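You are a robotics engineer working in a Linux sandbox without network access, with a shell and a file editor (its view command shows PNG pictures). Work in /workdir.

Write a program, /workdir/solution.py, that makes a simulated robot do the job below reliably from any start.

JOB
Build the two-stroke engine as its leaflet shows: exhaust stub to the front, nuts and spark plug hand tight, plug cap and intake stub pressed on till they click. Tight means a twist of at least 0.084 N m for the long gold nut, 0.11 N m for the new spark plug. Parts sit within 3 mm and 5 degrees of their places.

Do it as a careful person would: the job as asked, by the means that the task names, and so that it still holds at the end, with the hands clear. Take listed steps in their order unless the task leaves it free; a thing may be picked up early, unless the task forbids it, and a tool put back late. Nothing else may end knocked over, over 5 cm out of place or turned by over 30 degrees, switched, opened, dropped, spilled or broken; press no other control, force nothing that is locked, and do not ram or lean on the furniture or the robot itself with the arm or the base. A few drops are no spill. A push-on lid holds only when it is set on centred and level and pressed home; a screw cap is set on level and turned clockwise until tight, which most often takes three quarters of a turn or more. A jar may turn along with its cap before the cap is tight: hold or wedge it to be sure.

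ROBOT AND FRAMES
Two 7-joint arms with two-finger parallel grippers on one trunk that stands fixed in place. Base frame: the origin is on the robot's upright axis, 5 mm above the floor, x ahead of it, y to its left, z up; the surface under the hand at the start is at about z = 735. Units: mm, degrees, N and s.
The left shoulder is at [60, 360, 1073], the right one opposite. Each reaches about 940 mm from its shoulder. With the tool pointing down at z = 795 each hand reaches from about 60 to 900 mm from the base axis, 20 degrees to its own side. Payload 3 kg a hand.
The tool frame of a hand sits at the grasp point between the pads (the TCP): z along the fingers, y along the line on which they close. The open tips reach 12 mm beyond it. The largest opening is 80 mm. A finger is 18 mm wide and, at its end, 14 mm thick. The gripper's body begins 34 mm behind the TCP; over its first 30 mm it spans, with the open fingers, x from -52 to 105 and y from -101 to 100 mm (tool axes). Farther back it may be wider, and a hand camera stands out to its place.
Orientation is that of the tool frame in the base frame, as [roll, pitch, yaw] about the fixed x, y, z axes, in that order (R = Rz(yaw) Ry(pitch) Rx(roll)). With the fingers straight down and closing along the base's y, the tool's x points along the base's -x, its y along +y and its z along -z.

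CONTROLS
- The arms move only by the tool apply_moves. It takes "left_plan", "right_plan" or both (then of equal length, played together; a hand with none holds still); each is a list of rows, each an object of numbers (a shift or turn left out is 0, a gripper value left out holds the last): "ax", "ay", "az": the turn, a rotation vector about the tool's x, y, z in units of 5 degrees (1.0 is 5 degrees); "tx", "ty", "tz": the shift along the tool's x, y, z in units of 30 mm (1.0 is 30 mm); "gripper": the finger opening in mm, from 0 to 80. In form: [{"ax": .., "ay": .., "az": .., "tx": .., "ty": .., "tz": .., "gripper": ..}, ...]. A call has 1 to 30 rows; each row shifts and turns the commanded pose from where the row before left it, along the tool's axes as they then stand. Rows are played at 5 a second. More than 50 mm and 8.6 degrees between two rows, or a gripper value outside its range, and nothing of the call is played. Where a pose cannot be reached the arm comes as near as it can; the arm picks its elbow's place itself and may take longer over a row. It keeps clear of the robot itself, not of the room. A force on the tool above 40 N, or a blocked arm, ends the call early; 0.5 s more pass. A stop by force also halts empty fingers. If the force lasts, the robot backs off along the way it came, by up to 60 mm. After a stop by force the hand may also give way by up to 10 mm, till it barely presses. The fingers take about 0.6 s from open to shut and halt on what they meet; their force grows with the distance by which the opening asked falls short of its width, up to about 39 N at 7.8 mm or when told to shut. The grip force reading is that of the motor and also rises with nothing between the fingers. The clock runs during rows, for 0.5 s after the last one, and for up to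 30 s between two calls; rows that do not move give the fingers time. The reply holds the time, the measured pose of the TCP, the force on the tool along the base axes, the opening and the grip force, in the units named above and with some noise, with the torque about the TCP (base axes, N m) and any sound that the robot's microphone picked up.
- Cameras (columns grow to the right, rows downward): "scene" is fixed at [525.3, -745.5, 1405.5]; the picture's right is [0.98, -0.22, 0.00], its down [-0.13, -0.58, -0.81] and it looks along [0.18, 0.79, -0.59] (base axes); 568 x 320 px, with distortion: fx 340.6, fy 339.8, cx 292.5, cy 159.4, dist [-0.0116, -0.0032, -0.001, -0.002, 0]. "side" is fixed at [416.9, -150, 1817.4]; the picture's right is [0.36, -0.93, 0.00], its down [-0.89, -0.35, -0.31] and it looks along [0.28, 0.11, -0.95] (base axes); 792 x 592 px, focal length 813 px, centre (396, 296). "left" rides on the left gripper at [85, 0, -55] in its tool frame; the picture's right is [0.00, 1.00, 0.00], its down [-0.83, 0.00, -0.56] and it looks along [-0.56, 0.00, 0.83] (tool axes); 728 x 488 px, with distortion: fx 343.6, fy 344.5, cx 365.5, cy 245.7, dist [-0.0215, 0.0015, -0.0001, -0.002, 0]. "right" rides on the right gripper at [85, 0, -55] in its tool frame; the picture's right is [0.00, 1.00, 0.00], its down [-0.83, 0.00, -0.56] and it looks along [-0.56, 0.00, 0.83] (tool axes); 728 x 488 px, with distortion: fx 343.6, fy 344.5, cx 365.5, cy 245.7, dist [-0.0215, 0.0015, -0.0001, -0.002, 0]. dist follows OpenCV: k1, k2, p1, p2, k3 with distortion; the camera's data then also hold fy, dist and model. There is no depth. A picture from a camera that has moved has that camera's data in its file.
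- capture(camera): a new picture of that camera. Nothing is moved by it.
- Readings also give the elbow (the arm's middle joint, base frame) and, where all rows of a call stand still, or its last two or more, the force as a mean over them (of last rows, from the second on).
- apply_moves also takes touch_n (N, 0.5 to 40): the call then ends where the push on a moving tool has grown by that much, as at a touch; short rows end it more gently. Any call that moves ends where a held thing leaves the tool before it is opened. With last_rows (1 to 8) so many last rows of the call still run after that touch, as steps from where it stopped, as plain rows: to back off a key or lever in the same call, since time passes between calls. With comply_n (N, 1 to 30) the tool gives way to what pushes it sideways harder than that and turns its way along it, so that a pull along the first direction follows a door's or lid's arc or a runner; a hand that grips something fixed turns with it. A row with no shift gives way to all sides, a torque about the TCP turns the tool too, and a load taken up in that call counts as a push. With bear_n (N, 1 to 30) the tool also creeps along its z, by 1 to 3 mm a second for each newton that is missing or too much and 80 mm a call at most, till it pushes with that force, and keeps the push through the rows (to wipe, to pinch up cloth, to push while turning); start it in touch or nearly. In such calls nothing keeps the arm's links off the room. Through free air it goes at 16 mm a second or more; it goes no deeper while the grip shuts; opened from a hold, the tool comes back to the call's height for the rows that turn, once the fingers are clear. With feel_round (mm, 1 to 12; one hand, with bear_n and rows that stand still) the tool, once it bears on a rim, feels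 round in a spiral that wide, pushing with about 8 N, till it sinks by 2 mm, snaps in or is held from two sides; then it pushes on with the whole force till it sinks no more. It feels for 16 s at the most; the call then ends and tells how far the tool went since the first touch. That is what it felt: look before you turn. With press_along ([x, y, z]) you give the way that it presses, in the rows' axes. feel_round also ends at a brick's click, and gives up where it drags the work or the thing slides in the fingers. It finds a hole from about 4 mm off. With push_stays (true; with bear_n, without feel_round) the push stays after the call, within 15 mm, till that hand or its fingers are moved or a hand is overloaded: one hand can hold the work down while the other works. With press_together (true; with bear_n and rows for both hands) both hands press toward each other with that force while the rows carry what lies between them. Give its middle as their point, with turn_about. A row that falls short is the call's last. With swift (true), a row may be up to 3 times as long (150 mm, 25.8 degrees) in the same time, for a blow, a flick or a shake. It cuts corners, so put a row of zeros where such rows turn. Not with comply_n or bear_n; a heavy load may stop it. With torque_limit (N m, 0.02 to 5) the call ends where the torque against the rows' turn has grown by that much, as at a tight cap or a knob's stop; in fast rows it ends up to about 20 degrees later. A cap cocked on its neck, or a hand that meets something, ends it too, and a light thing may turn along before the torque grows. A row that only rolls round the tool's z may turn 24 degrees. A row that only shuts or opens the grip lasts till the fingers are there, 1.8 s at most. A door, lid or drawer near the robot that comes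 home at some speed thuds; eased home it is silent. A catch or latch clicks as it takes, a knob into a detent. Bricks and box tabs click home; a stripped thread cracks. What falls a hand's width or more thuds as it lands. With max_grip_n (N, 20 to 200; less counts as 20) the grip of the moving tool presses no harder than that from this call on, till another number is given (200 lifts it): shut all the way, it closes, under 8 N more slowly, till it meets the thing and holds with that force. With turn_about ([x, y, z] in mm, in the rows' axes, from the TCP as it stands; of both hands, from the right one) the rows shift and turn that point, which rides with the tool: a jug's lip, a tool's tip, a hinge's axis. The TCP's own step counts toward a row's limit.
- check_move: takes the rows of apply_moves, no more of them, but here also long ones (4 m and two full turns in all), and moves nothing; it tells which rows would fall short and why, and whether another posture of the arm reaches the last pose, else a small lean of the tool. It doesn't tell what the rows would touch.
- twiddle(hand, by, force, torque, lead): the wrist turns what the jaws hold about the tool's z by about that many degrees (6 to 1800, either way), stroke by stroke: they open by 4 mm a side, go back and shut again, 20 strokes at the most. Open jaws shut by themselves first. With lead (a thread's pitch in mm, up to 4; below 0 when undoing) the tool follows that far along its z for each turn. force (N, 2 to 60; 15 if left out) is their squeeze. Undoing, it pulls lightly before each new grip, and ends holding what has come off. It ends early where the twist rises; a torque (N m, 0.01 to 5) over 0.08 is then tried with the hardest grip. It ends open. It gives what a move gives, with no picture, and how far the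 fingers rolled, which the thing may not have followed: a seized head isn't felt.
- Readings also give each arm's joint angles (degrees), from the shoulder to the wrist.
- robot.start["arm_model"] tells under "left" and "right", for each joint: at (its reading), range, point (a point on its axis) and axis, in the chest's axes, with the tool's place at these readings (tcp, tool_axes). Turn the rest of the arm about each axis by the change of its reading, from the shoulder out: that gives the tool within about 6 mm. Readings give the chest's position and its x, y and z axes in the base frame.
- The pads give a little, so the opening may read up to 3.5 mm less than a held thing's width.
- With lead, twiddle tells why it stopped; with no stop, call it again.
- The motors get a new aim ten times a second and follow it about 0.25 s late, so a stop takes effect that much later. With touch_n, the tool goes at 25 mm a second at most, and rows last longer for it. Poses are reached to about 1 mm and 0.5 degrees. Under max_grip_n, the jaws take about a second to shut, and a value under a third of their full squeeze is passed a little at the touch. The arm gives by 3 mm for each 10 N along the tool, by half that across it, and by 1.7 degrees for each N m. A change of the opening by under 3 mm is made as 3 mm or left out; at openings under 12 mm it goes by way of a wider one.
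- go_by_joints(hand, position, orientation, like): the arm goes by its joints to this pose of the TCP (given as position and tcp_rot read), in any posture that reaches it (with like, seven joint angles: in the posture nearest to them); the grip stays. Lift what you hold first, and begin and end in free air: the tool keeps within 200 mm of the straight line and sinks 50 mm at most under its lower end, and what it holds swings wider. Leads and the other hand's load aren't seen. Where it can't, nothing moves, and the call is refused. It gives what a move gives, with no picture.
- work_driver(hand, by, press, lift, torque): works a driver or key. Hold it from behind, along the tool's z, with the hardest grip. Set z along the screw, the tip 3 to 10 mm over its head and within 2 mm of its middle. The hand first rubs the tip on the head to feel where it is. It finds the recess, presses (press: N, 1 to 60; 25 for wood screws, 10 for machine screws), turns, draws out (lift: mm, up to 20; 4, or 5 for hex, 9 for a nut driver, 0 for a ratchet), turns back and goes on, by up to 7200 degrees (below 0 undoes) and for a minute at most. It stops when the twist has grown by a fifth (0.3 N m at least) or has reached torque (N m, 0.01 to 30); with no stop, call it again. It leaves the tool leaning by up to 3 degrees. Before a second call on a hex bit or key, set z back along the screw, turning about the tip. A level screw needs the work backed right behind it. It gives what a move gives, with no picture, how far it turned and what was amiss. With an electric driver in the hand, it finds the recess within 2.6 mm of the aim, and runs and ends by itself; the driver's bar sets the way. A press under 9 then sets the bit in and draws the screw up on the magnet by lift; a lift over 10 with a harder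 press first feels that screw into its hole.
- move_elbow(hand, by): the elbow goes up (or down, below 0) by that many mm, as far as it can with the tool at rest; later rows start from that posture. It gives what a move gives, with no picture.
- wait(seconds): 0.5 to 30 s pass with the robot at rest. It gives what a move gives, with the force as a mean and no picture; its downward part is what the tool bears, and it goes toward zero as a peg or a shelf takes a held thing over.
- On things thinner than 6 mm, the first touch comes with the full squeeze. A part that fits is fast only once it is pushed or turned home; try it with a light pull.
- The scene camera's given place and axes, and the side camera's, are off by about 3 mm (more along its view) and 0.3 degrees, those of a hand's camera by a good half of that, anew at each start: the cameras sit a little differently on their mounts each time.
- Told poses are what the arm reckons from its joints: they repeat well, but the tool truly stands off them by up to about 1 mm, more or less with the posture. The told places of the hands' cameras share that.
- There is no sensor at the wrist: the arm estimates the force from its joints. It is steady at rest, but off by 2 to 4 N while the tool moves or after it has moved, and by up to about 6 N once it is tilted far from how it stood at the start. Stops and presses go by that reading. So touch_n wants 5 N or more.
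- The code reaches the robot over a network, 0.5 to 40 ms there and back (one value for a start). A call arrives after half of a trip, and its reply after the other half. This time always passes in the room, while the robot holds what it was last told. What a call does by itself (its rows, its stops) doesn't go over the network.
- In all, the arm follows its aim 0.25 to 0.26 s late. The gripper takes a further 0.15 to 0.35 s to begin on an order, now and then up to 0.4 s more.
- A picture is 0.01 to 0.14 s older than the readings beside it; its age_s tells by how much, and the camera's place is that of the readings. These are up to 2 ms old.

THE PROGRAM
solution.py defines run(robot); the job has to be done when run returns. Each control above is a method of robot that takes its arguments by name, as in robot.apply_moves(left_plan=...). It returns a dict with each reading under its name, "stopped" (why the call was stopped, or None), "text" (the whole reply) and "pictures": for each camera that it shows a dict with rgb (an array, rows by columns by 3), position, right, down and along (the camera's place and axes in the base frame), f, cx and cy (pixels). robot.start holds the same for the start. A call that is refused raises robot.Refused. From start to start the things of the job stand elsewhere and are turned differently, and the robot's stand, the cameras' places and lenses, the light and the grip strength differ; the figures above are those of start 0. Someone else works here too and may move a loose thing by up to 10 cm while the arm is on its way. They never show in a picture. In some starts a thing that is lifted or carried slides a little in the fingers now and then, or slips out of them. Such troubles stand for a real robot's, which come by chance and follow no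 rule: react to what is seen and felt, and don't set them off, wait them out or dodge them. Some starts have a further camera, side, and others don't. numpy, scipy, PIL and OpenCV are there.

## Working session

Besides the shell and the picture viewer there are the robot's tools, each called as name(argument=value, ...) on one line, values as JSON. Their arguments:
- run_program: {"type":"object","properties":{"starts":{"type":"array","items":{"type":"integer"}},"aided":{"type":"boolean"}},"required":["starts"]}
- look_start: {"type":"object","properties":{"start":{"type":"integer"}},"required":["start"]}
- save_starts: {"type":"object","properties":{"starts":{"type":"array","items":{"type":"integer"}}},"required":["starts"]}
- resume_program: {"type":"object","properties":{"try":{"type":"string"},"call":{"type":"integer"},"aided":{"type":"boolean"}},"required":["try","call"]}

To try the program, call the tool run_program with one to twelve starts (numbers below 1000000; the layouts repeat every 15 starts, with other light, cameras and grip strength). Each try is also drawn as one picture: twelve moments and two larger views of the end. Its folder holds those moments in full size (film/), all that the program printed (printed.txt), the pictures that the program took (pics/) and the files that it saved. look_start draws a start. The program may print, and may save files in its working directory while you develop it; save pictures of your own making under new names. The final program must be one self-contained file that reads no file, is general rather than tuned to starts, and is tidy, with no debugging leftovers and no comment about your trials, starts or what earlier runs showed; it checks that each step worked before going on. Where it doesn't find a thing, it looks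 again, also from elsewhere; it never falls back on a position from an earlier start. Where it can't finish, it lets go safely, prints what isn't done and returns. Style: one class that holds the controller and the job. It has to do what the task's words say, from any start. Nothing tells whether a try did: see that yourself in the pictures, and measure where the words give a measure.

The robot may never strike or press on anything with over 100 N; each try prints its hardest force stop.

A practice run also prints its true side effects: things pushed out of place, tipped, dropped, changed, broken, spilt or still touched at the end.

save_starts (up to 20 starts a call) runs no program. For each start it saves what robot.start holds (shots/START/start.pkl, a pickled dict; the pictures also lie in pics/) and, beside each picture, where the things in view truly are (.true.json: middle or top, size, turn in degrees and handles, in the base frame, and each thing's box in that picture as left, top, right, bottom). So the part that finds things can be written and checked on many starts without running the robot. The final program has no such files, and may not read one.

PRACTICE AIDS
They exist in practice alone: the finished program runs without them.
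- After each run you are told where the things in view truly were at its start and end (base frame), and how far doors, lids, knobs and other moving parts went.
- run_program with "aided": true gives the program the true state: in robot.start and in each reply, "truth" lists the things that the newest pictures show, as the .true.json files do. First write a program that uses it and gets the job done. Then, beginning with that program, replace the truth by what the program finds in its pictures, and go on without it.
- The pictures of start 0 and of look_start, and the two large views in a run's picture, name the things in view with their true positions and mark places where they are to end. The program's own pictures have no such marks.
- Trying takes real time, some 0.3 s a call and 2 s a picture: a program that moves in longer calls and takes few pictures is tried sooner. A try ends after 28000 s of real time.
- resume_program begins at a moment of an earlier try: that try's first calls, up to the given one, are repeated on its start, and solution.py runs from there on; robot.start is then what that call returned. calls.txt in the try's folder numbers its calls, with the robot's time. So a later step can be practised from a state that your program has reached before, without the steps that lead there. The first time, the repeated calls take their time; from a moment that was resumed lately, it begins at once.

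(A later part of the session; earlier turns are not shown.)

```bash
cd /workdir && cat src/30_vision.py src/40_kinds.py
```

```text
# ------------------------------------------------------------------ vision

FLOORS = ("bench", "crankcase", "board", "rack")    # the things with a wide, plain top on which a part may land


def make_view(picture, mount):
    """A picture with its camera. The told place is corrected by the camera's mount and by the arm's own error."""
    told = np.eye(4)
    u, _, vt = np.linalg.svd(np.array([picture["right"], picture["down"], picture["along"]], float).T)
    told[:3, :3], told[:3, 3] = u @ vt, picture["position"]
    rgb = np.asarray(picture["rgb"], np.uint8)
    return Record(rgb=rgb, smooth=cv2.GaussianBlur(rgb.astype(np.float32), (0, 0), 0.6), told=told, mount=mount,
                  sway=guess(None, np.eye(4), [0.35, 0.35, 0.35, 0.04, 0.04, 0.04]),
                  focal=np.array([picture["f"], picture.get("fy", picture["f"])], float),
                  centre=np.array([picture["cx"], picture["cy"]], float) - 0.5,
                  dist=np.array(picture.get("dist", np.zeros(5)), float), blockers=[])


def camera_of(view):
    return view.told @ view.mount.frame @ view.sway.frame


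def to_pixels(view, seen):
    """Pixels of points that are given in the camera's frame."""
    depth = np.maximum(seen[..., 2], 1.0)
    x, y = np.clip(seen[..., 0] / depth, -1.8, 1.8), np.clip(seen[..., 1] / depth, -1.8, 1.8)
    k1, k2, p1, p2, k3 = view.dist
    r2 = x * x + y * y
    radial = 1 + r2 * (k1 + r2 * (k2 + r2 * k3))
    bent = np.stack([x * radial + 2 * p1 * x * y + p2 * (r2 + 2 * x * x),
                     y * radial + p1 * (r2 + 2 * y * y) + 2 * p2 * x * y], -1)
    return bent * view.focal + view.centre


def project(view, points):
    return to_pixels(view, carry(inverse(camera_of(view)), points))


def in_picture(view, pixels, border=3):
    rows, columns = view.rgb.shape[:2]
    return ((pixels > border) & (pixels < np.array([columns, rows]) - 1 - border)).all(-1)


def sample(image, pixels):
    pixels = pixels.astype(np.float32)
    return cv2.remap(image, pixels[..., 0], pixels[..., 1], cv2.INTER_LINEAR, borderMode=cv2.BORDER_REPLICATE)


def blocked(view, points, but=()):
    """Which points lie behind the fingers or behind a thing that stood there when the picture was taken."""
    hidden = np.zeros(len(points), bool)
    eye = camera_of(view)[:3, 3]
    rays = unit(points - eye)
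    for name, model, frame in view.blockers:
        if name in but:
            continue
        towards = carry(frame, model.middle) - eye
        near = towards @ towards - (rays @ towards) ** 2 < (model.radius + 1) ** 2
        if near.any():
            back = inverse(frame)
            hidden[near] |= hidden_by(model.solids, carry(back, points[near]), carry(back, eye),
                                      0.6 if name == "fingers" else -0.4)
    return hidden


def frame_in(view, thing):
    """Where a thing was in the room for a view; a held thing's frame is kept relative to the tool."""
    return view.tool @ thing.frame if thing.held else thing.frame


def visible_edges(view, thing):
    """The thing's edge points that show in a view, with their pixels and the picture's edge normals."""
    frame = frame_in(view, thing)
    to_camera = inverse(camera_of(view)) @ frame
    eye = inverse(to_camera)[:3, 3]
    points, tangents = edges_from(thing.model, eye)
    pixels = to_pixels(view, carry(to_camera, points))
    keep = in_picture(view, pixels) & (np.abs((unit(points - eye) * tangents).sum(1)) < 0.97)
    keep[keep] = ~hidden_by(thing.model.solids, points[keep], eye)
    keep[keep] = ~blocked(view, carry(frame, points[keep]), but=thing.names)
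    points, pixels = points[keep], pixels[keep]
    along = unit(to_pixels(view, carry(to_camera, points + 0.05 * tangents[keep])) - pixels)
    return points, pixels, np.c_[-along[:, 1], along[:, 0]]


def find_edges(view, thing, reach):
    """For each visible edge point, the three strongest picture edges within reach pixels across it."""
    points, pixels, normals = visible_edges(view, thing)
    if len(points) < 6:
        return None
    steps = np.arange(-reach - 1.5, reach + 1.6, 0.5)
    across = pixels[:, None] + steps[:, None] * normals[:, None]
    along = np.c_[normals[:, 1], -normals[:, 0]][:, None]
    lanes = np.sqrt([sample(view.smooth, across + k * along) + 30 for k in (-1.0, 0.0, 1.0)])
    slope = 24 * np.sqrt(((lanes[:, :, 2:] - lanes[:, :, :-2]).mean(0) ** 2).mean(2))
    askew = 12 * np.sqrt(((lanes[2] - lanes[0]) ** 2).mean(2))[:, 2:-2]
    before, middle, after = slope[:, :-2], slope[:, 1:-1], slope[:, 2:]
    peaks = np.where((middle > before) & (middle >= after) & (middle > np.maximum(EDGE_FLOOR, 1.7 * askew)), middle, 0)
    peaks[peaks < 0.35 * maximum_filter1d(peaks, 11, axis=1)] = 0
    exact = steps[2:-2] + 0.25 * (after - before) / np.maximum(2 * middle - before - after, 1e-6)
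    best = np.argsort(-peaks, 1)[:, :3]
    strength = np.take_along_axis(peaks, best, 1)
    offsets = np.where(strength > 0, np.take_along_axis(exact, best, 1), 1e3)
    return Record(view=view, thing=thing, points=points, pixels=pixels, normals=normals,
                  offsets=offsets, trust=strength / (strength + 2 * EDGE_FLOOR))


def edge_terms(match, scale):
    """Misses in pixels, their weights, and their derivatives by the thing's pose and by the camera's mount."""
    to_camera = inverse(camera_of(match.view)) @ frame_in(match.view, match.thing)
    seen = carry(to_camera, match.points)
    moved = ((to_pixels(match.view, seen) - match.pixels) * match.normals).sum(1)
    misses = match.offsets - moved[:, None]
    weights = match.trust / (1 + (misses / scale) ** 2) ** 2
    rows, choice = np.arange(len(seen)), weights.argmax(1)
    pull = match.normals * match.view.focal / seen[:, 2:]
    pull = np.c_[pull, -(pull * seen[:, :2]).sum(1) / seen[:, 2]]
    local = pull @ to_camera[:3, :3]
    return (misses[rows, choice], weights[rows, choice],
            np.c_[local, np.radians(np.cross(match.points, local))],
            -np.c_[pull, np.radians(np.cross(seen, pull))])


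def fit(things, views, reaches=(6, 3, 2), mounts=()):
    """Slide the things (and the given camera mounts) till their edges lie on the pictures' edges.

    Each is drawn toward its `expected` frame within its `slack` (mm and degrees, along its `axes`).
    Sets each thing's `score`: the share of its visible edges that was found.
    """
    unknowns = list(things) + list(mounts)
    column = {id(item): 6 * i for i, item in enumerate(unknowns)}
    matches = []
    for reach in reaches:
        matches = [m for view in views for thing in things if (m := find_edges(view, thing, reach))]
        for scale in np.geomspace(reach * 0.8, max(0.8, reach * 0.3), 5):
            normal, right = np.zeros((6 * len(unknowns),) * 2), np.zeros(6 * len(unknowns))
            for match in matches:
                misses, weights, by_thing, by_mount = edge_terms(match, scale)
                slots = column[id(match.thing)] + np.arange(6)
                for mount in (match.view.mount, match.view.sway):
                    if id(mount) in column:
                        slots = np.r_[slots, column[id(mount)] + np.arange(6)]
                        by_thing = np.c_[by_thing, by_mount]
                weighted = by_thing.T * weights / PIXEL_NOISE ** 2
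                normal[np.ix_(slots, slots)] += weighted @ by_thing
                right[slots] += weighted @ misses
            for item in unknowns:
                slots = column[id(item)] + np.arange(6)
                off = inverse(item.axes) @ inverse(item.expected) @ item.frame @ item.axes
                turn, lever = item.axes[:3, :3].T, np.radians(np.cross(item.axes[:3, 3], np.eye(3)))
                change = np.block([[turn, turn @ lever], [0 * turn, turn]]) / item.slack[:, None]
                normal[np.ix_(slots, slots)] += change.T @ change
                right[slots] -= change.T @ (np.r_[off[:3, 3], rotvec(off)] / item.slack)
            steps = np.linalg.solve(normal, right).reshape(-1, 6)
            for item, step in zip(unknowns, steps):
                item.frame = item.frame @ twist(step[:3], step[3:])
    for thing in things:
        found = [np.clip(2 - np.abs(edge_terms(m, 0.8)[0]) / 0.8, 0, 1) for m in matches if m.thing is thing]
        thing.seen = sum(map(len, found))
        thing.score = np.concatenate(found).mean() if found else 0.0


def colour_of(view, frame, radius, name):
    """The logarithms of the colour on a circle, a flat ring's thickness over a frame; NaN if that is hidden."""
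    rim = outline(hole(AXIS, radius, 0), radius / 6)[0]
    points = carry(frame, np.c_[rim, np.full(len(rim), 2.2)])
    points = points[in_picture(view, project(view, points)) & ~blocked(view, points, [name])]
    if len(points) < 6:
        return np.full(3, np.nan)
    return np.log(np.median(sample(view.smooth, project(view, points)[None])[0], 0) + 8)


def odd_pixels(view, name):
    """How much each pixel stands out from the open surface that it lies on; NaN where other known things show."""
    surfaces = np.zeros(view.rgb.shape[:2], np.uint8)
    blocks = [(carry(frame, points), FLOORS.index(other) if i == 0 and other in FLOORS else None)
              for other, model, frame in view.blockers if other != name for i, points in enumerate(model.skins)]
    for points, floor in sorted(blocks, key=lambda block: block[0][:, 2].max()):
        for value, some in [(255, points)] + [(floor, points[points[:, 2] > points[:, 2].max() - 1])] * bool(floor):
            cv2.fillConvexPoly(surfaces, cv2.convexHull(np.round(project(view, some)).astype(np.int32)), value)
    surfaces[cv2.morphologyEx(surfaces, cv2.MORPH_GRADIENT, np.ones((5, 5))) > 0] = 255
    colours, odd = np.log(view.smooth + 12), np.full(surfaces.shape, np.nan)
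    for surface in (surfaces == value for value in np.unique(surfaces[surfaces < 255])):
        usual = overall = np.median(colours[surface], 0)
        for size in (121, 61, 61):
            change = colours - usual
            change = np.abs(change.mean(2)) / 0.45 + np.ptp(change, axis=2) / 0.2
            weights = surface / (1 + change ** 2)
            usual = ((cv2.blur(colours * weights[..., None], (size, size)) + 1e-4 * overall)
                     / (cv2.blur(weights, (size, size)) + 1e-4)[..., None])
        odd[surface] = np.clip(change[surface] - 0.5, 0, 1)
    return odd


def oddness_in(views, name):
    """A function that tells for points, from 0 to 1, how much the named part or something unknown shows at them."""
    maps = [np.pad(odd_pixels(view, name), 1, constant_values=np.nan) for view in views]

    def oddness(points):
        pixels = [np.clip(project(view, points) + 1.5, 0, np.array(odd.shape[::-1]) - 1).astype(int)
                  for view, odd in zip(views, maps)]
        values = np.array([odd[at[..., 1], at[..., 0]] for odd, at in zip(maps, pixels)])
        return (np.nansum(values, 0) + 0.06) / (np.isfinite(values).sum(0) + 0.4)

    return oddness


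def guess(model, frame, slack, names=(), held=False, axes=None):
    """A thing, or a camera mount, that is thought to be at a frame, give or take the slack."""
    return Record(model=model, frame=frame, expected=frame, slack=np.array(slack, float), names=names, held=held,
                  axes=np.eye(4) if axes is None else axes, score=0.0, seen=0)


def resting(model, frame, slack, names=()):
    """A guess whose slack runs along the room's axes, about the thing's middle."""
    return guess(model, frame, slack, names, axes=inverse(frame) @ twist(carry(frame, model.middle)))


def merit_of(thing):
    return thing.score * thing.seen / (thing.seen + 30)


def middle_of(thing):
    return carry(thing.frame, thing.model.middle)


def rescored(thing, oddness):
    """Favours a fit that stands out from what is round it, and one that rests level."""
    inside = carry(thing.frame, thing.model.skin)
    around = inside + unit((inside - middle_of(thing)) * [1, 1, 0]) * (6 + 0.4 * thing.model.radius)
    thing.score += 0.5 * min(oddness(inside).mean() - 0.7 * oddness(around).mean(), 0.55) - 0.13 - thing.slack[3] / 100
    return thing


def best_apart(things, count):
    """So many of the best fits, each at a place of its own."""
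    best = []
    for thing in sorted(things, key=merit_of, reverse=True):
        if all(norm(middle_of(thing) - middle_of(other)) > thing.model.radius / 2 for other in best):
            best.append(thing)
    return best[:count]


def best_views(views, thing, count):
    """The views that show a thing from nearest by and most from above."""
    middle, ranked = carry(thing.frame, thing.model.middle), []
    for view in views:
        ray = view.told[:3, 3] - middle
        before = middle + unit(ray) * (thing.model.radius + 3)
        if in_picture(view, project(view, middle), 12) and not blocked(view, before[None], thing.names)[0]:
            ranked.append((norm(ray) / (0.5 + unit(ray)[2]), view))
    return [view for _, view in sorted(ranked, key=lambda entry: entry[0])[:count]]


def edge_field(views, grid, height):
    """The views' edges on a level grid, as mean vectors of their doubled direction."""
    total, count = np.zeros(grid.shape, np.float32), np.full(grid.shape[:2] + (1,), 0.5, np.float32)
    rough = np.dstack([cv2.resize(grid, None, fx=0.125, fy=0.125), np.full(np.array(grid.shape[:2]) // 8, height)])
    for view in views:
        pixels = project(view, rough)
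        shown = in_picture(view, pixels) & (unit(view.told[:3, 3] - rough)[..., 2] > 0.45)
        shown[shown] = ~blocked(view, rough[shown])
        if not shown.any():
            continue
        pixels = cv2.resize(pixels.astype(np.float32), None, fx=8, fy=8)
        shown = cv2.resize(shown.astype(np.float32), None, fx=8, fy=8)[..., None]
        flat = cv2.GaussianBlur(np.sqrt(sample(view.rgb, pixels) + np.float32(30)), (0, 0), 0.7)
        gx, gy = cv2.Scharr(flat, -1, 1, 0, scale=0.43), cv2.Scharr(flat, -1, 0, 1, scale=0.43)
        xx, yy, xy = (cv2.transform(product, np.ones((1, 3))) for product in (gx * gx, gy * gy, gx * gy))
        floor = 2 * EDGE_FLOOR ** 2 + 0.3 * cv2.blur(xx + yy, (5, 5))
        total += np.dstack([xx - yy, 2 * xy]) * (shown / (xx + yy + floor)[..., None])
        count += shown
    return total / count


def sightings(model, frames, views, centre, half, cell, most):
    """The likeliest poses of a shape within half mm of a centre: one of the frames, shifted level."""
    xs, ys = (middle + cell * np.arange(-8 * int(reach / cell / 8 + 2), 8 * int(reach / cell / 8 + 2))
              for middle, reach in zip(centre, np.add(half, model.radius)))
    grid = np.dstack(np.meshgrid(xs, ys))
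    fields, size = {}, int((model.radius + norm(model.middle)) / cell) + 2
    best, which = np.zeros(grid.shape[:2], np.float32), np.zeros(grid.shape[:2], int)
    for index, frame in enumerate(frames):
        eye = carry(inverse(frame), frame[:3, 3] + 3000 * UP)
        points, tangents = edges_from(model, eye)
        tangents = tangents @ frame[:3, :3].T
        keep = (np.abs(tangents[:, 2]) < 0.8) & ~hidden_by(model.solids, points, eye)
        levels = np.round(carry(frame, points)[:, 2] / 3)
        keep &= (levels[:, None] == levels[keep]).mean(1) > 0.07
        points, levels, (tx, ty) = carry(frame, points[keep]), levels[keep], unit(tangents[keep, :2]).T
        facing = (ty - 1j * tx) ** 2
        lengthwise = (facing * facing.sum().conjugate()).real > 0
        cells, scores = np.round(points[:, 1::-1] / cell).astype(int) + size, []
        for group in (lengthwise == value for value in np.unique(lengthwise)):
            scores.append(np.zeros(grid.shape[:2], np.float32))
            for level in np.unique(levels[group]):
                if level not in fields:
                    fields[level] = cv2.split(edge_field(views, grid, points[levels == level, 2].mean()))
                chosen = group & (levels == level)
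                for field, weights in zip(fields[level], (facing.real, facing.imag)):
                    kernel = np.zeros((2 * size + 1,) * 2, np.float32)
                    np.add.at(kernel, tuple(cells[chosen].T), weights[chosen] / group.sum())
                    scores[-1] += cv2.filter2D(field, -1, kernel, borderType=cv2.BORDER_CONSTANT)
        score = np.sqrt(np.maximum(scores[0], 0) * np.maximum(scores[-1], 0))
        which[score > best] = index
        best = np.maximum(best, score)
    peaks = (best == cv2.dilate(best, np.ones((7, 7)))) & (best > 0.1) & (np.abs(grid - centre) <= half).all(2)
    order = np.argsort(-best[peaks])[:most]
    return [(score, shifted(frames[index], (*place, 0)))
            for score, index, place in zip(best[peaks][order], which[peaks][order], grid[peaks][order])]


# ------------------------------------------------------------------- steps

ROUND = 15              # the step in which the turns of a round part are tried
LEANS = (0, 12, -12, 24, -24, 35, -35, 45, -45, 54, -54, 70, -70, 90, -90, 112, -112, 135, -135, 158, -158, 180)


def grip_at(width, zone, spot, opening, play=0.0, pitch=0.0, roll=0.0, offset=(0.0, 0.0, 0.0), risk=0):
    """A way to hold a part that is so wide along a zone of points: tool poses in the part's frame.

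    The pads take it at a spot, leaning by a pitch about their closing line; the spot could as well be turned by up to
    play degrees. A hand that is rolled or off centre as it closes (taking) pushes a light part into line (frame).
    """
    lean = twist(turn=(0, pitch, 0)) @ twist((-offset[0], 0, -PAD - offset[2]))
    return Record(width=width, zone=zone, spot=spot, opening=opening, play=play, frame=spot @ DOWN @ lean,
                  taking=spot @ DOWN @ twist(turn=(roll, 0, 0)) @ lean @ pose(y=-offset[1]),
                  plain=pitch == roll == 0, cost=(min(abs(pitch), 54) / 18) ** 2 + (roll / 7) ** 2 + risk)


def grips(width, zone, height, spots=((0, 0, 0),), pitches=LEANS, rolls=(0,), spare=12.0, play=90.0, risk=0):
    """The usual grips at a height and at spots (x, y, yaw), where a part is so wide between the heights of a zone."""
    return [grip_at(width, np.linspace((x, y, zone[0]), (x, y, zone[1]), 21), pose(x, y, height, yaw), width + spare,
                    play, pitch, roll, risk=risk) for pitch in pitches for roll in rolls for x, y, yaw in spots]


def end_grips(length, radius):
    """Grips of a lying part by its two ends."""
    zone = np.linspace((-radius, 0, length / 2), (radius, 0, length / 2), 21)
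    spot = pose(0, 0, length / 2, 90) @ twist(turn=(90, 0, 0))
    return [grip_at(length, zone, spot, length + 10, 4.0, pitch) for pitch in (0, 20, -20)]


def wall_spots(radius):
    """The spots for grips that have one finger in a part's bore."""
    return [(radius * x, radius * y, 90 * x * x + flip)
            for flip in (0, 180) for x, y in ((1, 0), (-1, 0), (0, 1), (0, -1))]


def bite_of(zone):
    """How well the pads cover a grip's zone that is given in the tool's frame; 1 is ample."""
    length = norm(zone[..., -1, :] - zone[..., 0, :], axis=-1).max()
    inside = np.minimum(PAD_HALF - np.abs(zone[..., 0]), np.minimum(TIP - zone[..., 2], zone[..., 2] + 5))
    return (inside > min(1.5, length / 5)).mean(-1) * length / min(length, 10)


def kind(label, model, holds, period, base, seat, mouth, drop, tumbles=(), two_ended=False, squeeze=200,
         lead=None, thread=0.0, pressed=False, face=None, gaps=(-4, 3)):
    """A kind of part. It looks the same every period degrees, and if two-ended also upside down.

    Its foot belongs at the height seat on its base, and meets its guide at the height mouth. It may be let go
    up to drop mm above the seat, and screws on from there by thread mm. tumbles are the turns in which it can lie
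    when it has fallen over. A flat ring shows its colour at the radius face. As it gives or turns in a grip, the
    fingers' opening may differ from the grip's width by gaps.
    """
    likes = turns(period)
    if two_ended:
        flip = twist(model.middle) @ twist(turn=(180, 0, 0)) @ pose(yaw=90 * (period == 180)) @ twist(-model.middle)
        likes = np.concatenate([likes, flip @ likes])
    rests = []
    for fallen in (twist(turn=turn) for turn in [(0, 0, 0), *tumbles]):
        yaws = turns(6)[:1 if period == ROUND else period // 6] if abs(fallen[2, 2]) > 0.9 else turns(12)
        rests.append(yaws[:15 if two_ended and period < 180 else None]
                     @ raised(fallen, -carry(fallen, model.skin)[:, 2].min() * (fallen[2, 2] < 1)))
    return Record(label=label, model=model, grips=holds, period=period, likes=likes, base=base, seat=seat, mouth=mouth,
                  drop=drop, rests=rests, squeeze=squeeze, lead=lead, thread=thread, pressed=pressed, face=face,
                  slides_down=two_ended and not lead, seat_turns=turns(ROUND if lead else period),
                  gaps=gaps, half_turns=likes[np.abs(likes[:, 0, 0]) > 0.99])


UPSIDE_DOWN = (180, 0, 0)
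GASKET_GRIPS = (grips(64, (0.5, 2.5), 4.5, [(0, 0, 0), (0, 0, 90)], LEANS[:7], play=4)
                + grips(13, (0.5, 2.5), 4.5, wall_spots(25.5)[::2], LEANS[:7], play=4, risk=4))
DOWEL_GRIPS = (grips(10.5, (0, 15), 11, pitches=(*LEANS[:15], 62, -62), rolls=(0, 12, -12), spare=10)
               + end_grips(15, 5.3))
WASHER_GRIPS = grips(16.5, (0.5, 2.5), 5, pitches=LEANS[:11])
WASHER_GRIPS += [grip_at(16.5, WASHER_GRIPS[0].zone, pose(z=5), 28.5, 90, pitch, 0, (-5 * np.sign(pitch), 0, 0))
                 for pitch in (12, -12, 20, -20)]       # with the pads' lower corners
NUT_GRIPS = (grips(13, (0, 18), 12, [(0, 0, 30)], LEANS[:11]) + grips(14.5, (0, 18), 12, pitches=LEANS[7:15])
             + end_grips(18, 6.5))
PLUG_GRIPS = grips(11.2, (28, 55), 42, [(0, 0, 0), (0, 0, 30)], LEANS[:17], spare=16) + end_grips(65, 3)
REED_GRIPS = (grips(36, (24.7, 33), 31, play=8) + grips(42, (24.7, 33), 31, [(0, 0, 90)], play=8)
              + grips(50, (24.7, 33), 31, [(0, 0, 51.4), (0, 0, -51.4)], LEANS[:7], play=10, risk=8)
              + grips(25.6, (6, 20), 12, [(0, 0, 90)], (128, -128, 140, -140, 150, -150, 180)))
KINDS = {
    "dowel": kind("dowel", DOWEL, DOWEL_GRIPS, ROUND,
                  "crankcase", DECK - 4.5, STUD_TOP, 95, [(0, 90, 0)], two_ended=True),
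    "green": kind("green base gasket", BASE_GASKET, GASKET_GRIPS, 180,
                  "crankcase", DECK - 0.8, STUD_TOP, 95, two_ended=True, squeeze=20, face=26.5),
    "barrel": kind("cylinder barrel", BARREL, grips(26.5, (45, 61), 57, wall_spots(32.7), LEANS[:5], play=1), 360,
                   "crankcase", DECK + 2, STUD_TOP, 9),
    "copper": kind("copper head gasket", HEAD_GASKET, GASKET_GRIPS, 180,
                   "crankcase", DECK + 63.3, STUD_TOP, 32, two_ended=True, squeeze=20, face=26.5),
    "head": kind("head", HEAD, grips(34, (10, 25.5), 20, [(0, 0, 90)], LEANS[:7], spare=10, play=1), 180,
                 "crankcase", DECK + 64.5, STUD_TOP, 8),
    "washer": kind("washer", WASHER, WASHER_GRIPS, ROUND,
                   "crankcase", DECK + 91.1, STUD_TOP, 8, [(0, 90, 0)], two_ended=True, face=6.4),
    "nut": kind("long gold nut", NUT, NUT_GRIPS, 60,
                "crankcase", DECK + 100.3, STUD_TOP, 0, [(0, 90, 0)], two_ended=True, lead=1.0, thread=6.2),
    "plug": kind("spark plug", PLUG, PLUG_GRIPS, 60,
                 "head", 19, 25.7, 0, [(0, 90, 0), (0, 97, 0)], lead=1.25, thread=5.1),
    "cap": kind("plug cap", CAP, grips(20.6, (8, 42), 30) + end_grips(45.5, 8), ROUND,
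                "plug", 37, 66, 0, [(0, 90, 0), UPSIDE_DOWN], pressed=True),
    "reed": kind("reed valve", REED, REED_GRIPS, 180,
                 "crankcase", INTAKE - 24, INTAKE, 8, [(56.5, 0, 0), (0, 71.5, 0), (82, 0, 0), UPSIDE_DOWN],
                 gaps=(-16, 9)),
    "stub": kind("intake stub", STUB, grips(26.2, (11, 37), 27), ROUND,
                 "reed", 28.2, 34, 0, [(0, 97, 0), UPSIDE_DOWN], pressed=True, gaps=(-15.5, 3)),
}

# The parts in the leaflet's order, each with its place on its base.
SEATS = {**{f"dowel {i + 1}": stud for i, stud in enumerate(DOWEL_STUDS)},
         "green": AXIS, "barrel": AXIS, "copper": AXIS, "head": AXIS,
         **{f"{name} {i + 1}": stud for name in ("washer", "nut") for i, stud in enumerate(STUDS)},
         "plug": AXIS, "cap": AXIS, "reed": POCKET, "stub": AXIS}

# The pegs, holes and rails that the kit's holders have for the parts.
HOLDERS = {"green": ("rack", (0, -55, 15.6)), "copper": ("rack", (0, 55, 15.6)),
           **{f"washer {i + 1}": ("board", (x, -40, 23)) for i, x in enumerate(PEGS)},
           **{f"nut {i + 1}": ("board", (x, -92, 14)) for i, x in enumerate(PEGS)},
           "plug": ("board", (25, 20, 6.5)), "cap": ("board", (72, 75, 14)),
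           "stub": ("board", (0, 85, 8.7)), "reed": ("board", (-68, 85.2, 5))}

# How each fixture leans, on which side of the crankcase it is sought, and how far its edges are followed.
FIXTURES = {"leaflet": (LEAFLET, twist((0, 0, 5.5), (60, 0, 0)), (0, 210, 0), (24, 12, 6, 3)),
            "board": (BOARD, np.eye(4), (280, 30, 0), (6, 3, 2)),
            "rack": (RACK, np.eye(4), (-330, 0, 0), (6, 3, 2))}


def kind_of(name):
    return KINDS[name.split()[0]]
```

```bash
cd /workdir && cat src/50_arms.py src/55_survey.py
```

```text
# -------------------------------------------------------------- controller

# How far a wrist is sent from its shoulder, its last joint from mid range, and the tool from pointing down.
USUAL, UTMOST = Record(reach=714, turn=150, tilt=63), Record(reach=717, turn=158, tilt=70)
DETOUR, NO_WAY = 7, 45  # the costs of setting a part down on the way and of a pose that will not do


def arm_at(model, joints):
    """At joint angles: the tool's frame, two points on the forearm's axis, and how they all move for each degree."""
    frame, points, axes = np.eye(4), [], []
    for point, axis, angle in zip(np.array(model["point"]), np.array(model["axis"]), joints - model["at"]):
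        points.append(carry(frame, point))
        axes.append(frame[:3, :3] @ axis)
        frame = frame @ twist(point, axis * angle) @ twist(-point)
    frame = frame @ twist(model["tcp"], rotvec(np.transpose(model["tool_axes"])))
    forearm = np.array([points[5], points[5] + 100 * axes[4] * np.sign(axes[4] @ (points[3] - points[5]))])
    tip, wrist, back = (np.radians(np.cross(axes, place - points)).T for place in (frame[:3, 3], *forearm))
    return frame, forearm, np.vstack([tip, np.transpose(axes), np.vstack([wrist, back]) * (np.arange(7) < 5)])


def joints_for(model, joints, target, forearm=None):
    """The joint angles that an arm comes to as its tool goes to a target, and if given its forearm near to a place."""
    weights = np.repeat([1.0, 0.0 if forearm is None else 0.03], 6)
    for _ in range(70):
        frame, now, rates = arm_at(model, joints)
        miss = np.r_[target[:3, 3] - frame[:3, 3], rotvec(target @ inverse(frame)),
                     np.zeros(6) if forearm is None else np.ravel(forearm - now)]
        step = np.linalg.pinv(rates * weights[:, None]) @ (miss * weights)
        joints = joints + step / max(1.0, np.abs(step).max() / 3)
    return joints


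def best_bred(rate, limits, chance):
    """The lowest cost that an evolution strategy finds for a variation of a grip, and that variation."""
    batches = chance.uniform(-limits, limits, (20, 3000, 7))
    best = np.vstack(batches)[np.argsort(np.ravel([rate(batch, thinning=31) for batch in batches]))[:200]]
    paths = np.zeros_like(best)
    for count, scatter in zip(np.geomspace(200, 3, 30).astype(int), np.geomspace(1.3, 0.15, 30)):
        brood = max(6, 240 // count), count
        steps = chance.normal(0, scatter, (*brood, 7)) * [5, 4, 6, 2, 6, 2, 8] * chance.uniform(0, 1, (*brood, 1))
        steps += paths[:count] * chance.uniform(0, 1, (*brood, 1))
        trials = np.clip(best[:count] + np.vstack([0 * steps[:1], steps]), -limits, limits)
        costs = np.hstack([rate(batch) for batch in np.array_split(np.vstack(trials), 1 + count // 50)])
        costs = costs.reshape(-1, count)
        trials, order = trials[costs.argmin(0), np.arange(count)], np.argsort(costs.min(0))
        best, paths = trials[order], (0.6 * paths[:count] + trials - best[:count])[order]
        if costs.min() > NO_WAY + 25 * scatter:
            break
    return costs.min(), best[0]


def cost_of(way):
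    return way.cost


def easy(way):
    return way and way.cost - way.toll < 15


class Setback(Exception):
    """A step went wrong and may be tried again."""


class EngineBuilder:
    """Finds the kit, and fits its parts one by one in the leaflet's order."""

    def __init__(self, robot):
        self.robot = robot
        self.reading = robot.start
        self.aim = {hand: self.tool(hand) for hand in HANDS}
        self.things = {}
        self.fitted, self.missing, self.colours, self.stages = [], {}, {}, {}
        self.first_views, self.first_places, self.shunned, self.sounds = [], {}, [], set()
        self.hand, self.held, self.width = "right", None, 0.0
        self.bench, self.chance = 740.0, np.random.default_rng(0)
        self.mounts, self.camera_in_tool, self.models, self.shoulder = {}, {}, {}, {}

    # ---- arms

    def call(self, control, **arguments):
        reply = getattr(self.robot, control)(**arguments)
        if "left_position" in reply:
            self.reading = reply
        for heard in re.findall(r"heard: (.*)", reply["text"]):
            self.sounds.update(re.findall(r"[a-z]+", heard))
        return reply

    def tool(self, hand):
        frame = twist(self.reading[hand + "_position"])
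        frame[:3, :3] = Rotation.from_euler("xyz", self.reading[hand + "_tcp_rot"], degrees=True).as_matrix()
        return frame

    def gap(self, hand):
        return self.reading[hand + "_finger_gap"]

    def force(self, hand):
        return np.array(self.reading[hand + "_force"])

    def move(self, hand, *targets, speed=235.0, gap=None, rest=0, **options):
        """Take the tool through the targets at a speed in mm/s. Tells whether it ran to the end."""
        rows, here = [], self.aim[hand]
        for target in targets:
            way, start = inverse(here) @ target, here
            count = int(np.ceil(max(norm(way[:3, 3]) * 5 / speed, norm(rotvec(way)) / 8.3, 1e-6)))
            for i in range(1, count + 1):
                there = between(start, target, i / count)
                step, here = inverse(here) @ there, there
                rows.append(dict(zip(("tx", "ty", "tz", "ax", "ay", "az"),
                                     map(float, np.r_[step[:3, 3] / 30, rotvec(step) / 5]))))
        rows += [{} for _ in range(rest)]
        if gap is not None:
            rows[0]["gripper"] = float(gap)
        self.aim[hand] = here
        for first in range(0, len(rows), 30):
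            reply = self.call("apply_moves", **{hand + "_plan": rows[first:first + 30]}, **options)
            if reply["stopped"] or "out of reach" in reply["text"] or "bear_n" in options:
                self.aim[hand] = self.tool(hand)
                return False
        return True

    def settle(self, hand, target, **options):
        """Move to a target in free air, and make up for a drift of the commanded pose."""
        for _ in range(3):
            if not self.move(hand, target, rest=1, **options):
                return False
            miss = inverse(target) @ self.tool(hand)
            if norm(miss[:3, 3]) < 1.0 and norm(rotvec(miss)) < 0.4:
                break
            self.aim[hand] = self.tool(hand)
        return True

    def set_gap(self, hand, gap, **options):
        self.move(hand, rest=1, gap=gap, **options)
        self.move(hand, rest=1)

    def posture(self, hand, frames, swivel=0.0):
        """The arm at tool poses, with its elbow up or swivelled aside by so many degrees."""
        axis, across, side = frames[..., :3, 2], frames[..., :3, 0], SIDE[hand]
        flange = frames[..., :3, 3] - 207 * axis - self.shoulder[hand]
        outward, angle = unit(flange * [1, 1, 0]), np.radians(swivel)[..., None]
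        for inertia in (0, 0.6, 0.6, 0.6):
            wrist = flange - 88 * outward
            span, line = np.maximum(norm(wrist, axis=-1, keepdims=True), 100.0), unit(wrist)
            corner = np.arccos(np.minimum(1.0, (span ** 2 + 392.8 ** 2 - 326.6 ** 2) / (785.6 * span))) + 0.212
            aside = unit(np.cross(UP, line))
            aside = aside * np.cos(angle) + np.cross(line, aside) * np.sin(angle)
            along = line * np.cos(corner) + np.cross(aside, line) * np.sin(corner)
            outward = unit(unit(np.cross(axis, np.cross(along, axis))) + inertia * outward)
        wrist, hinge = flange - 88 * outward, np.cross(outward, axis)
        upper = np.arccos(np.clip((span ** 2 + 326.6 ** 2 - 392.8 ** 2) / (653.2 * span), -1, 1)) + 0.255

        def frame_of(*columns):
            frame = np.array(frames)
            frame[..., :3, :] = np.stack(columns, -1)
            return shifted(frame, self.shoulder[hand])

        turn = np.degrees(np.arctan2(dot(np.cross(outward, across), axis), -dot(outward, across)))
        return Record(wrist=frame_of(outward, -side * hinge, axis, flange),
                      forearm=frame_of(along, np.cross(along, hinge), -side * hinge, wrist),
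                      span=norm(wrist, axis=-1), turn=wrap(turn + 45 * side), sideways=dot(axis, aside),
                      sag=angle_between(line * np.cos(upper) - np.cross(aside, line) * np.sin(upper), UP),
                      bend=angle_between(along, axis), roll=angle_between(hinge, aside), tilt=angle_between(axis, -UP))

    def effort(self, hand, arm, limits):
        """How awkward postures are for an arm, and by how much they pass its limits."""
        cost = ((np.maximum(0.0, arm.span - 640) / 45) ** 2 + ((arm.turn - 35 * SIDE[hand]) / 110) ** 2
                + 2 * arm.sideways ** 2 + (np.maximum(0.0, 22 - arm.bend) / 7) ** 2)
        excess = (250 - arm.span, arm.span - limits.reach, np.abs(arm.turn) - limits.turn, arm.tilt - limits.tilt,
                  8 - arm.bend, arm.roll - 115, arm.sag - 96)
        return cost, np.maximum(0.0, excess).sum(0)

    def strain(self, hand, frames):
        """How awkward tool poses are for an arm; infinite where they are out of its usual reach."""
        cost, excess = self.effort(hand, self.posture(hand, frames), USUAL)
        return np.where(excess > 0, np.inf, cost)

    def within_reach(self, hand, frames):
        """The poses, drawn toward the shoulder as far as the arm needs."""
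        for _ in range(4):
            wrist = self.posture(hand, frames).forearm[..., :3, 3] - self.shoulder[hand]
            excess = np.maximum(0.0, norm(wrist, axis=-1, keepdims=True) - UTMOST.reach)
            frames = shifted(frames, -unit(wrist * [1, 1, 0]) * excess)
        return frames

    def set_posture(self, hand, target, swivel, tolerance):
        """With the tool at rest, give the arm the posture from which its forearm comes to a target as planned."""
        model, reading = self.models[hand], self.reading
        start = np.array(reading[hand + "_joint angles"], float)
        here = arm_at(model, start)[0]
        to_model = here @ inverse(self.tool(hand))
        joints = joints_for(model, start, to_model @ target)
        planned = carry(to_model @ self.posture(hand, target, swivel).forearm, [(0, 0, 0), (-100, 0, 0)])
        if norm(arm_at(model, joints)[1] - planned, axis=1).max() < tolerance:
            return
        joints = joints_for(model, joints_for(model, joints, to_model @ target, planned), here)
        if np.abs(joints - np.clip(joints, *np.sort(model["range"]).T)).max() > 5:
            return
        for stage in np.linspace(start, joints, 2 + int(np.abs(joints - start).max() / 18))[1:]:
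            with suppress(self.robot.Refused):      # short stages keep the tool from swinging out
                if self.call("go_by_joints", hand=hand, like=joints_for(model, stage, here).tolist(),
                             position=reading[hand + "_position"], orientation=reading[hand + "_tcp_rot"])["stopped"]:
                    break
        self.aim[hand] = self.tool(hand)

    def terrain(self, but=None, more=()):
        standing = [thing for name, thing in self.things.items() if name != but and not thing.held]
        return terrain_of([*standing, *more], self.bench)

    def overlaps(self, terrain, hand, frames, gaps, margins, swivel=0.0):
        """How far tool poses have to rise till the fingers, the palm and the arm clear all things by their margins."""
        fingers, palm, arm = map(terrain, np.add(margins, (0, PALM_DEPTH, ARM_DEPTH)).tolist())
        posture = self.posture(hand, frames, swivel)
        jaws = np.vstack([fingers_at(max(round(gap), 14)).skin for gap in gaps])
        links = (frames, FLANGES[hand]), (posture.wrist, WRIST), (posture.forearm, FOREARM)
        return np.array([depth_in(fingers, frames, jaws) + 0.7,
                         depth_in(palm, frames, PALM) + PALM_DEPTH + 2.5,
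                         np.max([depth_in(arm, *link) for link in links], 0) + ARM_DEPTH + min(margins[2], NEAR)])

    def lift_needed(self, terrain, hand, frames, gaps, margins=LEAST, swivel=0.0):
        return self.overlaps(terrain, hand, frames, gaps, margins, swivel).max(0)

    def track(self, terrain, start, target):
        """The corners of a way that carries a load over other things as little as can be, and climbs in the open."""
        in_front = carry(self.things["crankcase"].frame, list(product(range(-240, 281, 40), (-130, -170, -210), [0])))
        corners, exposure = np.vstack([start, in_front[in_front[:, 0] > 430]]), 0.0
        for end, (margin, weight) in product((start, target), ((WIDE, 10), (FAR, 1))):
            under = 3 + weight * np.sqrt(np.abs(height_at(terrain(margin), np.linspace(end, corners, 40)) - self.bench))
            exposure += norm((corners - end)[:, :2], axis=1) * under.mean(0) + abs(target - start)[2] / 2 * under[-1]
        corner = corners[exposure.argmin(), :2]
        return np.array([start, (*corner, start[2]), (*corner, target[2]), target])

    def route(self, terrain, hand, start, target, gap, load):
        """Poses that lead up, over all things and down to a target, turning the way that the wrist allows."""
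        headings = [np.degrees(np.arctan2(-end[0, 1], end[1, 1])) for end in (start, target)]
        wanted = self.posture(hand, target).turn - SIDE[hand] * (self.reading[hand + "_joint angles"][6] + 45)
        turn = wanted + wrap(headings[1] - headings[0] - wanted)
        ends, last = (start[:3, 3], target[:3, 3]), pose(yaw=-turn) @ target
        corners = self.track(terrain, *ends) if load else np.array(ends)
        along = np.r_[0, np.cumsum(norm(np.diff(corners, axis=0), axis=1))]
        legs = 1 + int(max(np.hypot(turn, norm(rotvec(inverse(start) @ last))) / 8, along[-1] / 42))
        shares = np.linspace(0, 1, 3 * legs + 1)
        frames = np.array([pose(yaw=turn * share) @ between(start, last, share) for share in shares])
        frames[:, :3, 3] = np.transpose([np.interp(shares * along[-1], along, column) for column in corners.T])
        frames = self.within_reach(hand, frames)
        lifts = self.lift_needed(terrain, hand, frames, (gap, gap / 3), AMPLE) + 14
        if load:
            lifts = np.maximum(lifts, depth_in(terrain(WIDE), frames @ load.frame, load.model.skin) + 12)
        heights = np.maximum(frames[:, 2, 3] + np.maximum(lifts, 0), self.bench + 95)
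        heights = np.minimum(np.maximum.accumulate(heights), np.maximum.accumulate(heights[::-1])[::-1])
        lifts = maximum_filter1d(heights - frames[:, 2, 3], 7)[::3]
        return self.within_reach(hand, raised(frames[::3], lifts))

    def travel(self, hand, target, gap=None, load=None, descent=0.0, swivel=0.0):
        """Go to a pose, keeping the arm and its load well clear, ready for a descent. Tells whether it got there."""
        start = self.aim[hand] = self.tool(hand)
        terrain, bottom = self.terrain(), raised(target, -descent)
        route = self.route(terrain, hand, start, target, max(gap or 0.0, self.gap(hand)), load)
        if route[0][2, 3] > start[2, 3] + 5 and not self.move(hand, route[0], speed=150):
            return False
< truncated lines 260-297 >
...=(0, pitch, 0)) @ twist(-carry(camera, UP * distance))

    def look_from(self, hand, frame):
        frame = self.within_reach(hand, frame)
        lift = self.lift_needed(self.terrain(), hand, frame, [80], AMPLE) + 18
        self.make_way_for(hand)
        self.travel(hand, self.within_reach(hand, raised(frame, max(0.0, lift))), gap=80)
        return self.look(hand)

    def look_at(self, point, distance, count, but=None):
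        """Pictures of a point from several sides, by the hand that gets them most easily."""
        terrain, choices = self.terrain(but), []
        in_the_open = height_at(terrain(0), point) < point[2] + 40
        for hand in HANDS:
            frames = np.array([self.sight(hand, point, heading, pitch, distance * farther) for farther in (1, 1.5)
                               for heading in range(0, 360, 20) for pitch in (20, 5, -10, -25)])
            frames = frames[np.isfinite(self.strain(hand, frames)) & (frames[:, 2, 3] > self.bench + 90)]
            rays = (frames @ self.camera_in_tool[hand])[:, :3, 3] - point
            lines = point + np.linspace(0.12, 1, 60)[:, None, None] * rays
            cost = (self.strain(hand, frames) / 2 + 4 * norm(rays, axis=1) / distance - 4 * unit(rays)[:, 2]
                    + norm(frames[:, :3, 0] - self.tool(hand)[:3, 0], axis=1) / 2
                    + 6 * in_the_open * (height_at(terrain(NEAR), lines) > lines[..., 2]).any(0)
                    + np.clip(self.lift_needed(terrain, hand, frames, [80], AMPLE) + 18, 0, 60) / 6)
            total, chosen = norm(self.tool(hand)[:3, 3] - point) / 250, []
            for _ in range(count * (len(frames) > 0)):
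                best = cost.argmin()
                total += cost[best]
                chosen.append(frames[best])
                cost = cost + 10 * np.maximum(0, 0.6 - norm(unit(rays) - unit(rays[best]), axis=1))
            choices += [(total, hand, chosen)] * bool(chosen)
        _, hand, chosen = min(choices, key=lambda choice: choice[0], default=(0, None, []))
        return [self.look_from(hand, frame) for frame in chosen]

    def tour(self, hand):
        """Pictures of one hand's half of the bench, and of the crankcase from several sides."""
        side, case = SIDE[hand], self.things["crankcase"].frame[:3, 3]
        stops = [((-130, 300 * side - 60, 0), 0, 18, 340), ((-130, 60 * side - 60, 0), 20, 18, 340),
                 ((0, 0, 110), -10, -20, 250), ((0, 0, 110), 85, -15, 250),
                 ((130, 80 * side - 60, 0), 130, 34, 380), ((130, 330 * side - 60, 0), 140, 34, 340),
                 ((0, 300 * side - 60, 0), 80, 10, 320)]
        return [self.look_from(hand, self.sight(hand, case + offset, -side * heading, pitch, distance))
                for offset, heading, pitch, distance in stops]

    # ---- finding things

    def register(self, name, thing, views=()):
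        thing.names, self.things[name] = (name,), thing
        self.missing.pop(name, None)
        for view in views:
            view.blockers = [entry for entry in view.blockers if entry[0] != name] + [(name, thing.model, thing.frame)]

    def find_crankcase(self, views):
        found, frames = [], [pose(0, 0, self.bench, yaw) for yaw in range(-135, -44, 3)]
        for view in views:
            for _, frame in sightings(CRANKCASE, frames, [view], (700, 0), (300, 550), 3.5, 3):
                found.append(guess(CRANKCASE, frame, [10, 10, 10, 0.003, 0.003, 5]))
                fit(found[-1:], [view], (8, 4, 2))
        return max((case for case in found if case.score > 0.68 and case.seen > 200),
                   key=lambda case: (case.score - 0.45) * case.seen, default=None)

    def find_fixture(self, name, views):
        """Find a holder or the leaflet near its usual place. A holder that was pushed has taken its parts along."""
        (model, lean, place, reaches), case = FIXTURES[name], self.things["crankcase"].frame
        frames = [pose(0, 0, self.bench, yaw_of(case) + yaw) @ lean for yaw in range(-39, 40, 3)]
        for view in views:
            view.blockers = [entry for entry in view.blockers if entry[0] != name]
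        found = [resting(model, frame, [20, 20, 1, 0.003, 0.003, 5])
                 for _, frame in sightings(model, frames, views, carry(case, place)[:2], (220, 220), 2.5, 5)]
        for thing in found:
            fit([thing], views, reaches)
        if not (best := max((thing for thing in found if thing.score > 0.5), key=merit_of, default=None)):
            return
        for part, (holder, place) in HOLDERS.items():
            if holder == name and {part, name} <= set(self.things):
                on_holder = inverse(self.things[name].frame) @ self.things[part].frame
                if norm(on_holder[:3, 3] - place) < 5:
                    self.things[part].frame = best.frame @ on_holder
        self.register(name, best, views)

    def match(self, name, frame, views, reaches=(5, 3, 2), sink=0.1, lean=LEVEL):
        """The named part, fitted to the views from a frame on, which may be off by about sink mm and lean degrees."""
        part = kind_of(name)
        spin = 0.01 if part.period == ROUND and abs(frame[2, 2]) > 0.999 else 4
        thing = resting(part.model, frame, [4, 4, sink, lean, lean, spin], (name,))
        fit([thing], best_views(views, thing, 4), reaches)
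        thing.frame = raised(thing.frame, max(0.0, self.bench - carry(thing.frame, part.model.skin)[:, 2].min()))
        return thing

    def level_fits(self, name, views, centre, half):
        """Fits of the named part where it would rest level on the bench or on a known thing."""
        part, heights = kind_of(name), self.terrain()(0)
        tops = self.terrain(but="leaflet")(0)[::5, ::5]
        known_edges = KDTree(np.vstack([carry(thing.frame, thing.model.points) for thing in self.things.values()]))
        cell = float(np.clip(part.model.radius / 18, 1.0, 2.5))

        def plausible(frame):
            nearby = shifted(frame, [(x, y, 0) for x in (-2, 2) for y in (-2, 2)])
            on_known_edges = np.mean(known_edges.query(carry(frame, part.model.points))[0] < 3)
            return np.abs(depth_in(heights, nearby, part.model.skin)).min() < 1.5 and on_known_edges < 0.6

        for rests, level in product(part.rests[:1 if part.face else None], np.unique(tops)):
            places = 5 * np.argwhere(tops == level) + MAP_CORNER
            places = places[(np.abs(places - centre) <= half).all(1)]
            if len(places) < 30:
                continue
            low, high = places.min(0), places.max(0)
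            seen = sightings(part.model, raised(rests, level), views, (low + high) / 2, (high - low) / 2, cell, 40)
            for frame in [frame for score, frame in seen if score > 0.17 and plausible(frame)][:6]:
                thing = self.match(name, frame, views)
                if part.period >= 180 and thing.score > 0.45:
                    thing = max((self.match(name, thing.frame @ turn, views) for turn in turns(90)), key=merit_of)
                yield thing

    def odd_fits(self, name, views, oddness, centre, half, count):
        """Fits of a part that may lie anyhow, at so many of the places where something unknown shows."""
        part, heights = kind_of(name), self.terrain(but=name)(0)
        model, chance = part.model, np.random.default_rng(0)
        points = chance.permutation(model.skin)[:150]
        grid = centre + np.dstack(np.mgrid[-half[0]:half[0]:2, -half[1]:half[1]:2])
        ground = cv2.GaussianBlur(oddness(np.dstack([grid, height_at(heights, grid) + 4])), (0, 0), model.radius / 4)
        ground -= 0.8 * cv2.GaussianBlur(ground, (0, 0), model.radius)
        peaks = (ground == cv2.dilate(ground, np.ones((9, 9)))) & (ground > 0.07)

        def tossed(frames, leans, scatter):
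            steps = chance.normal(0, scatter, (len(frames), 6)) * np.r_[[model.radius / 4] * 3, 1, 1, 8]
            steps[:, 3:5] *= 2 * leans[:, None]
            frames = shifted(frames @ twist(model.middle), steps[:, :3])
            frames[:, :3, :3] = Rotation.from_rotvec(steps[:, 3:], degrees=True).as_matrix() @ frames[:, :3, :3]
            frames = frames @ twist(-model.middle)
            frames = raised(frames, depth_in(heights, frames, points))
            return frames, oddness(placed(frames, points)).mean(1)

        def judged(frame, lean):
            return rescored(self.match(name, frame, views, (8, 4, 2), 0.3 + lean / 3, lean), oddness)

        for place in grid[peaks][np.argsort(-ground[peaks])[:count]]:
            frames = np.vstack([chance.choice(rests, 4800 // len(part.rests)) for rests in part.rests])
            leans = chance.choice([LEVEL, ASLANT], len(frames))
            frames, rates = tossed(shifted(frames, (*place, 0) - placed(frames, [model.middle])[:, 0]), leans, 1)
            best = np.argsort(-rates)[:60]
            frames, rates, leans = frames[best], rates[best], leans[best]
            for scatter in np.geomspace(0.6, 0.15, 60):
                trials, rated = tossed(frames, leans, scatter)
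                frames[rated > rates], rates = trials[rated > rates], np.maximum(rated, rates)
            thing = max(map(judged, frames, leans), key=merit_of)
            spins = {60: (15, 30, 45), 180: (90,), 360: (90, 180, 270)}.get(part.period, ())
            yield max([thing] + [judged(thing.frame @ pose(yaw=spin), thing.slack[3]) for spin in spins], key=merit_of)

    def fits_round(self, name, thing, views):
        """Fits of a part from many starts round a rough one."""
        middle, scatter = middle_of(thing), [thing.model.radius / 2] * 2 + [0, 25]
        for *shift, yaw in np.random.default_rng(0).normal(0, np.linspace(0, scatter, 200)):
            start = pose(*middle + shift, yaw) @ shifted(thing.frame, -middle)
            yield self.match(name, start, views, (6, 3, 2), *thing.slack[2:4])

    def unclaimed(self, name, fits):
        """Those fits of a part that lie neither on another loose part nor on what stood there from the first."""
        others = [thing for other, thing in self.things.items() if other in SEATS and other not in [name, *self.fitted]]
        for thing in fits:
            middle, radius = middle_of(thing), thing.model.radius
            if norm(middle - self.first_places.get(name, middle)) > radius:
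                if merit_of(self.match(name, thing.frame, self.first_views, (2,))) > max(0.3, thing.score - 0.25):
                    continue
            if all(norm(middle - middle_of(other)) > min(radius, other.model.radius) / 2 for other in others):
                yield thing

    def likeliest(self, name, fits, views, centre, half, count):
        """The best few of some fits of a part and of those at whatever else stands out round a place."""
        oddness = oddness_in(views, name)
        fits = [rescored(thing, oddness) for thing in fits]
        fits += self.odd_fits(name, views, oddness, centre, half, 2 * count - 1)
        return [thing for thing in best_apart(self.unclaimed(name, fits), count) if thing.score > LIKELY]

    def spot(self, name, views, centre, half):
        """Find a part round a place, by a sure fit or else by a closer look. Tells whether it is found."""
        doubtful = []
        for thing in self.unclaimed(name, self.level_fits(name, views, centre, half)):
            if thing.score > SURE and thing.seen > len(thing.model.points) and abs(thing.frame[2, 2]) > 0.9999:
                self.register(name, thing, views)
                return True
            doubtful.append(thing)
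        for thing in self.likeliest(name, doubtful, views, centre, half, 4):
            closer = self.look_at(middle_of(thing), 190, 2)
            again = self.fits_round(name, thing, closer)
            for best in self.likeliest(name, again, closer, middle_of(thing)[:2], [thing.model.radius + 15] * 2, 1):
                if best.score > FOUND:
                    self.register(name, best, views)
                    return True
        return False

    def on_its_holder(self, name, views):
        """Find a part at the place that the kit has for it. Tells whether it is there."""
        holder, place = HOLDERS.get(name, (None, None))
        if holder in self.things:
            thing = self.match(name, self.things[holder].frame @ pose(*place), views)
            if LIKELY < thing.score <= FOUND:
                thing = self.match(name, thing.expected, self.look_at(middle_of(thing), 190, 2))
            if thing.score > FOUND and thing.seen > len(thing.model.points) / 2:
                self.register(name, thing, views)
        return name in self.things

    def search(self, name):
        """Find a part that is not where it was: round that place first, then on the whole bench."""
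        place, case = self.missing[name], self.things["crankcase"].frame[:2, 3]
        if place is not None:
            if self.spot(name, self.look_at(np.append(place[:2], self.bench), 330, 3), place[:2], (190, 190)):
                return
        views = self.tour("left") + self.tour("right")
        if name in HOLDERS:
            self.find_fixture(HOLDERS[name][0], views)
        if not (self.on_its_holder(name, views) or self.spot(name, views, case - (50, 50), (400, 600))):
            raise Setback("it could not be found")

    def survey(self):
        """Find the crankcase, true up the hand cameras on it, and find all the rest round it."""
        views = [self.look(hand, self.robot.start["pictures"][hand]) for hand in HANDS]
        case = self.find_crankcase(views)
        for hand, out in product(HANDS, (150, 400)):
            high = pose(480, out * SIDE[hand], self.bench + 390) @ DOWN
            case = case or self.find_crankcase([self.look_from(hand, high)])
        if case is None:
            raise Setback("the crankcase could not be found")
        self.register("crankcase", case, views)
        self.bench = case.frame[2, 3]
        self.register("leaflet", guess(BEHIND_CRANKCASE, case.frame, np.ones(6)))
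        views += self.tour("left") + self.tour("right")
        mounts = [self.mounts[hand] for hand in HANDS]
        fit([case], views, (12, 7, 4), mounts)
        self.bench = case.frame[2, 3]
        for view in views:
            view.blockers = view.blockers[:1] + [("crankcase", CRANKCASE, case.frame)]
        for name in FIXTURES:
            self.find_fixture(name, views)
        fit([self.things[name] for name in ("crankcase", "board", "rack") if name in self.things],
            views, (3, 2, 2), mounts + [view.sway for view in views])
        self.bench = case.frame[2, 3]
        self.missing = dict.fromkeys(SEATS)
        strays = [name for name in SEATS if not self.on_its_holder(name, views)]
        for name in sorted(strays, key=lambda name: -kind_of(name).model.radius):
            self.spot(name, views, case.frame[:2, 3] - (0, 50), (350, 520))
        self.first_views, self.first_places = views, {name: middle_of(thing) for name, thing in self.things.items()}
```

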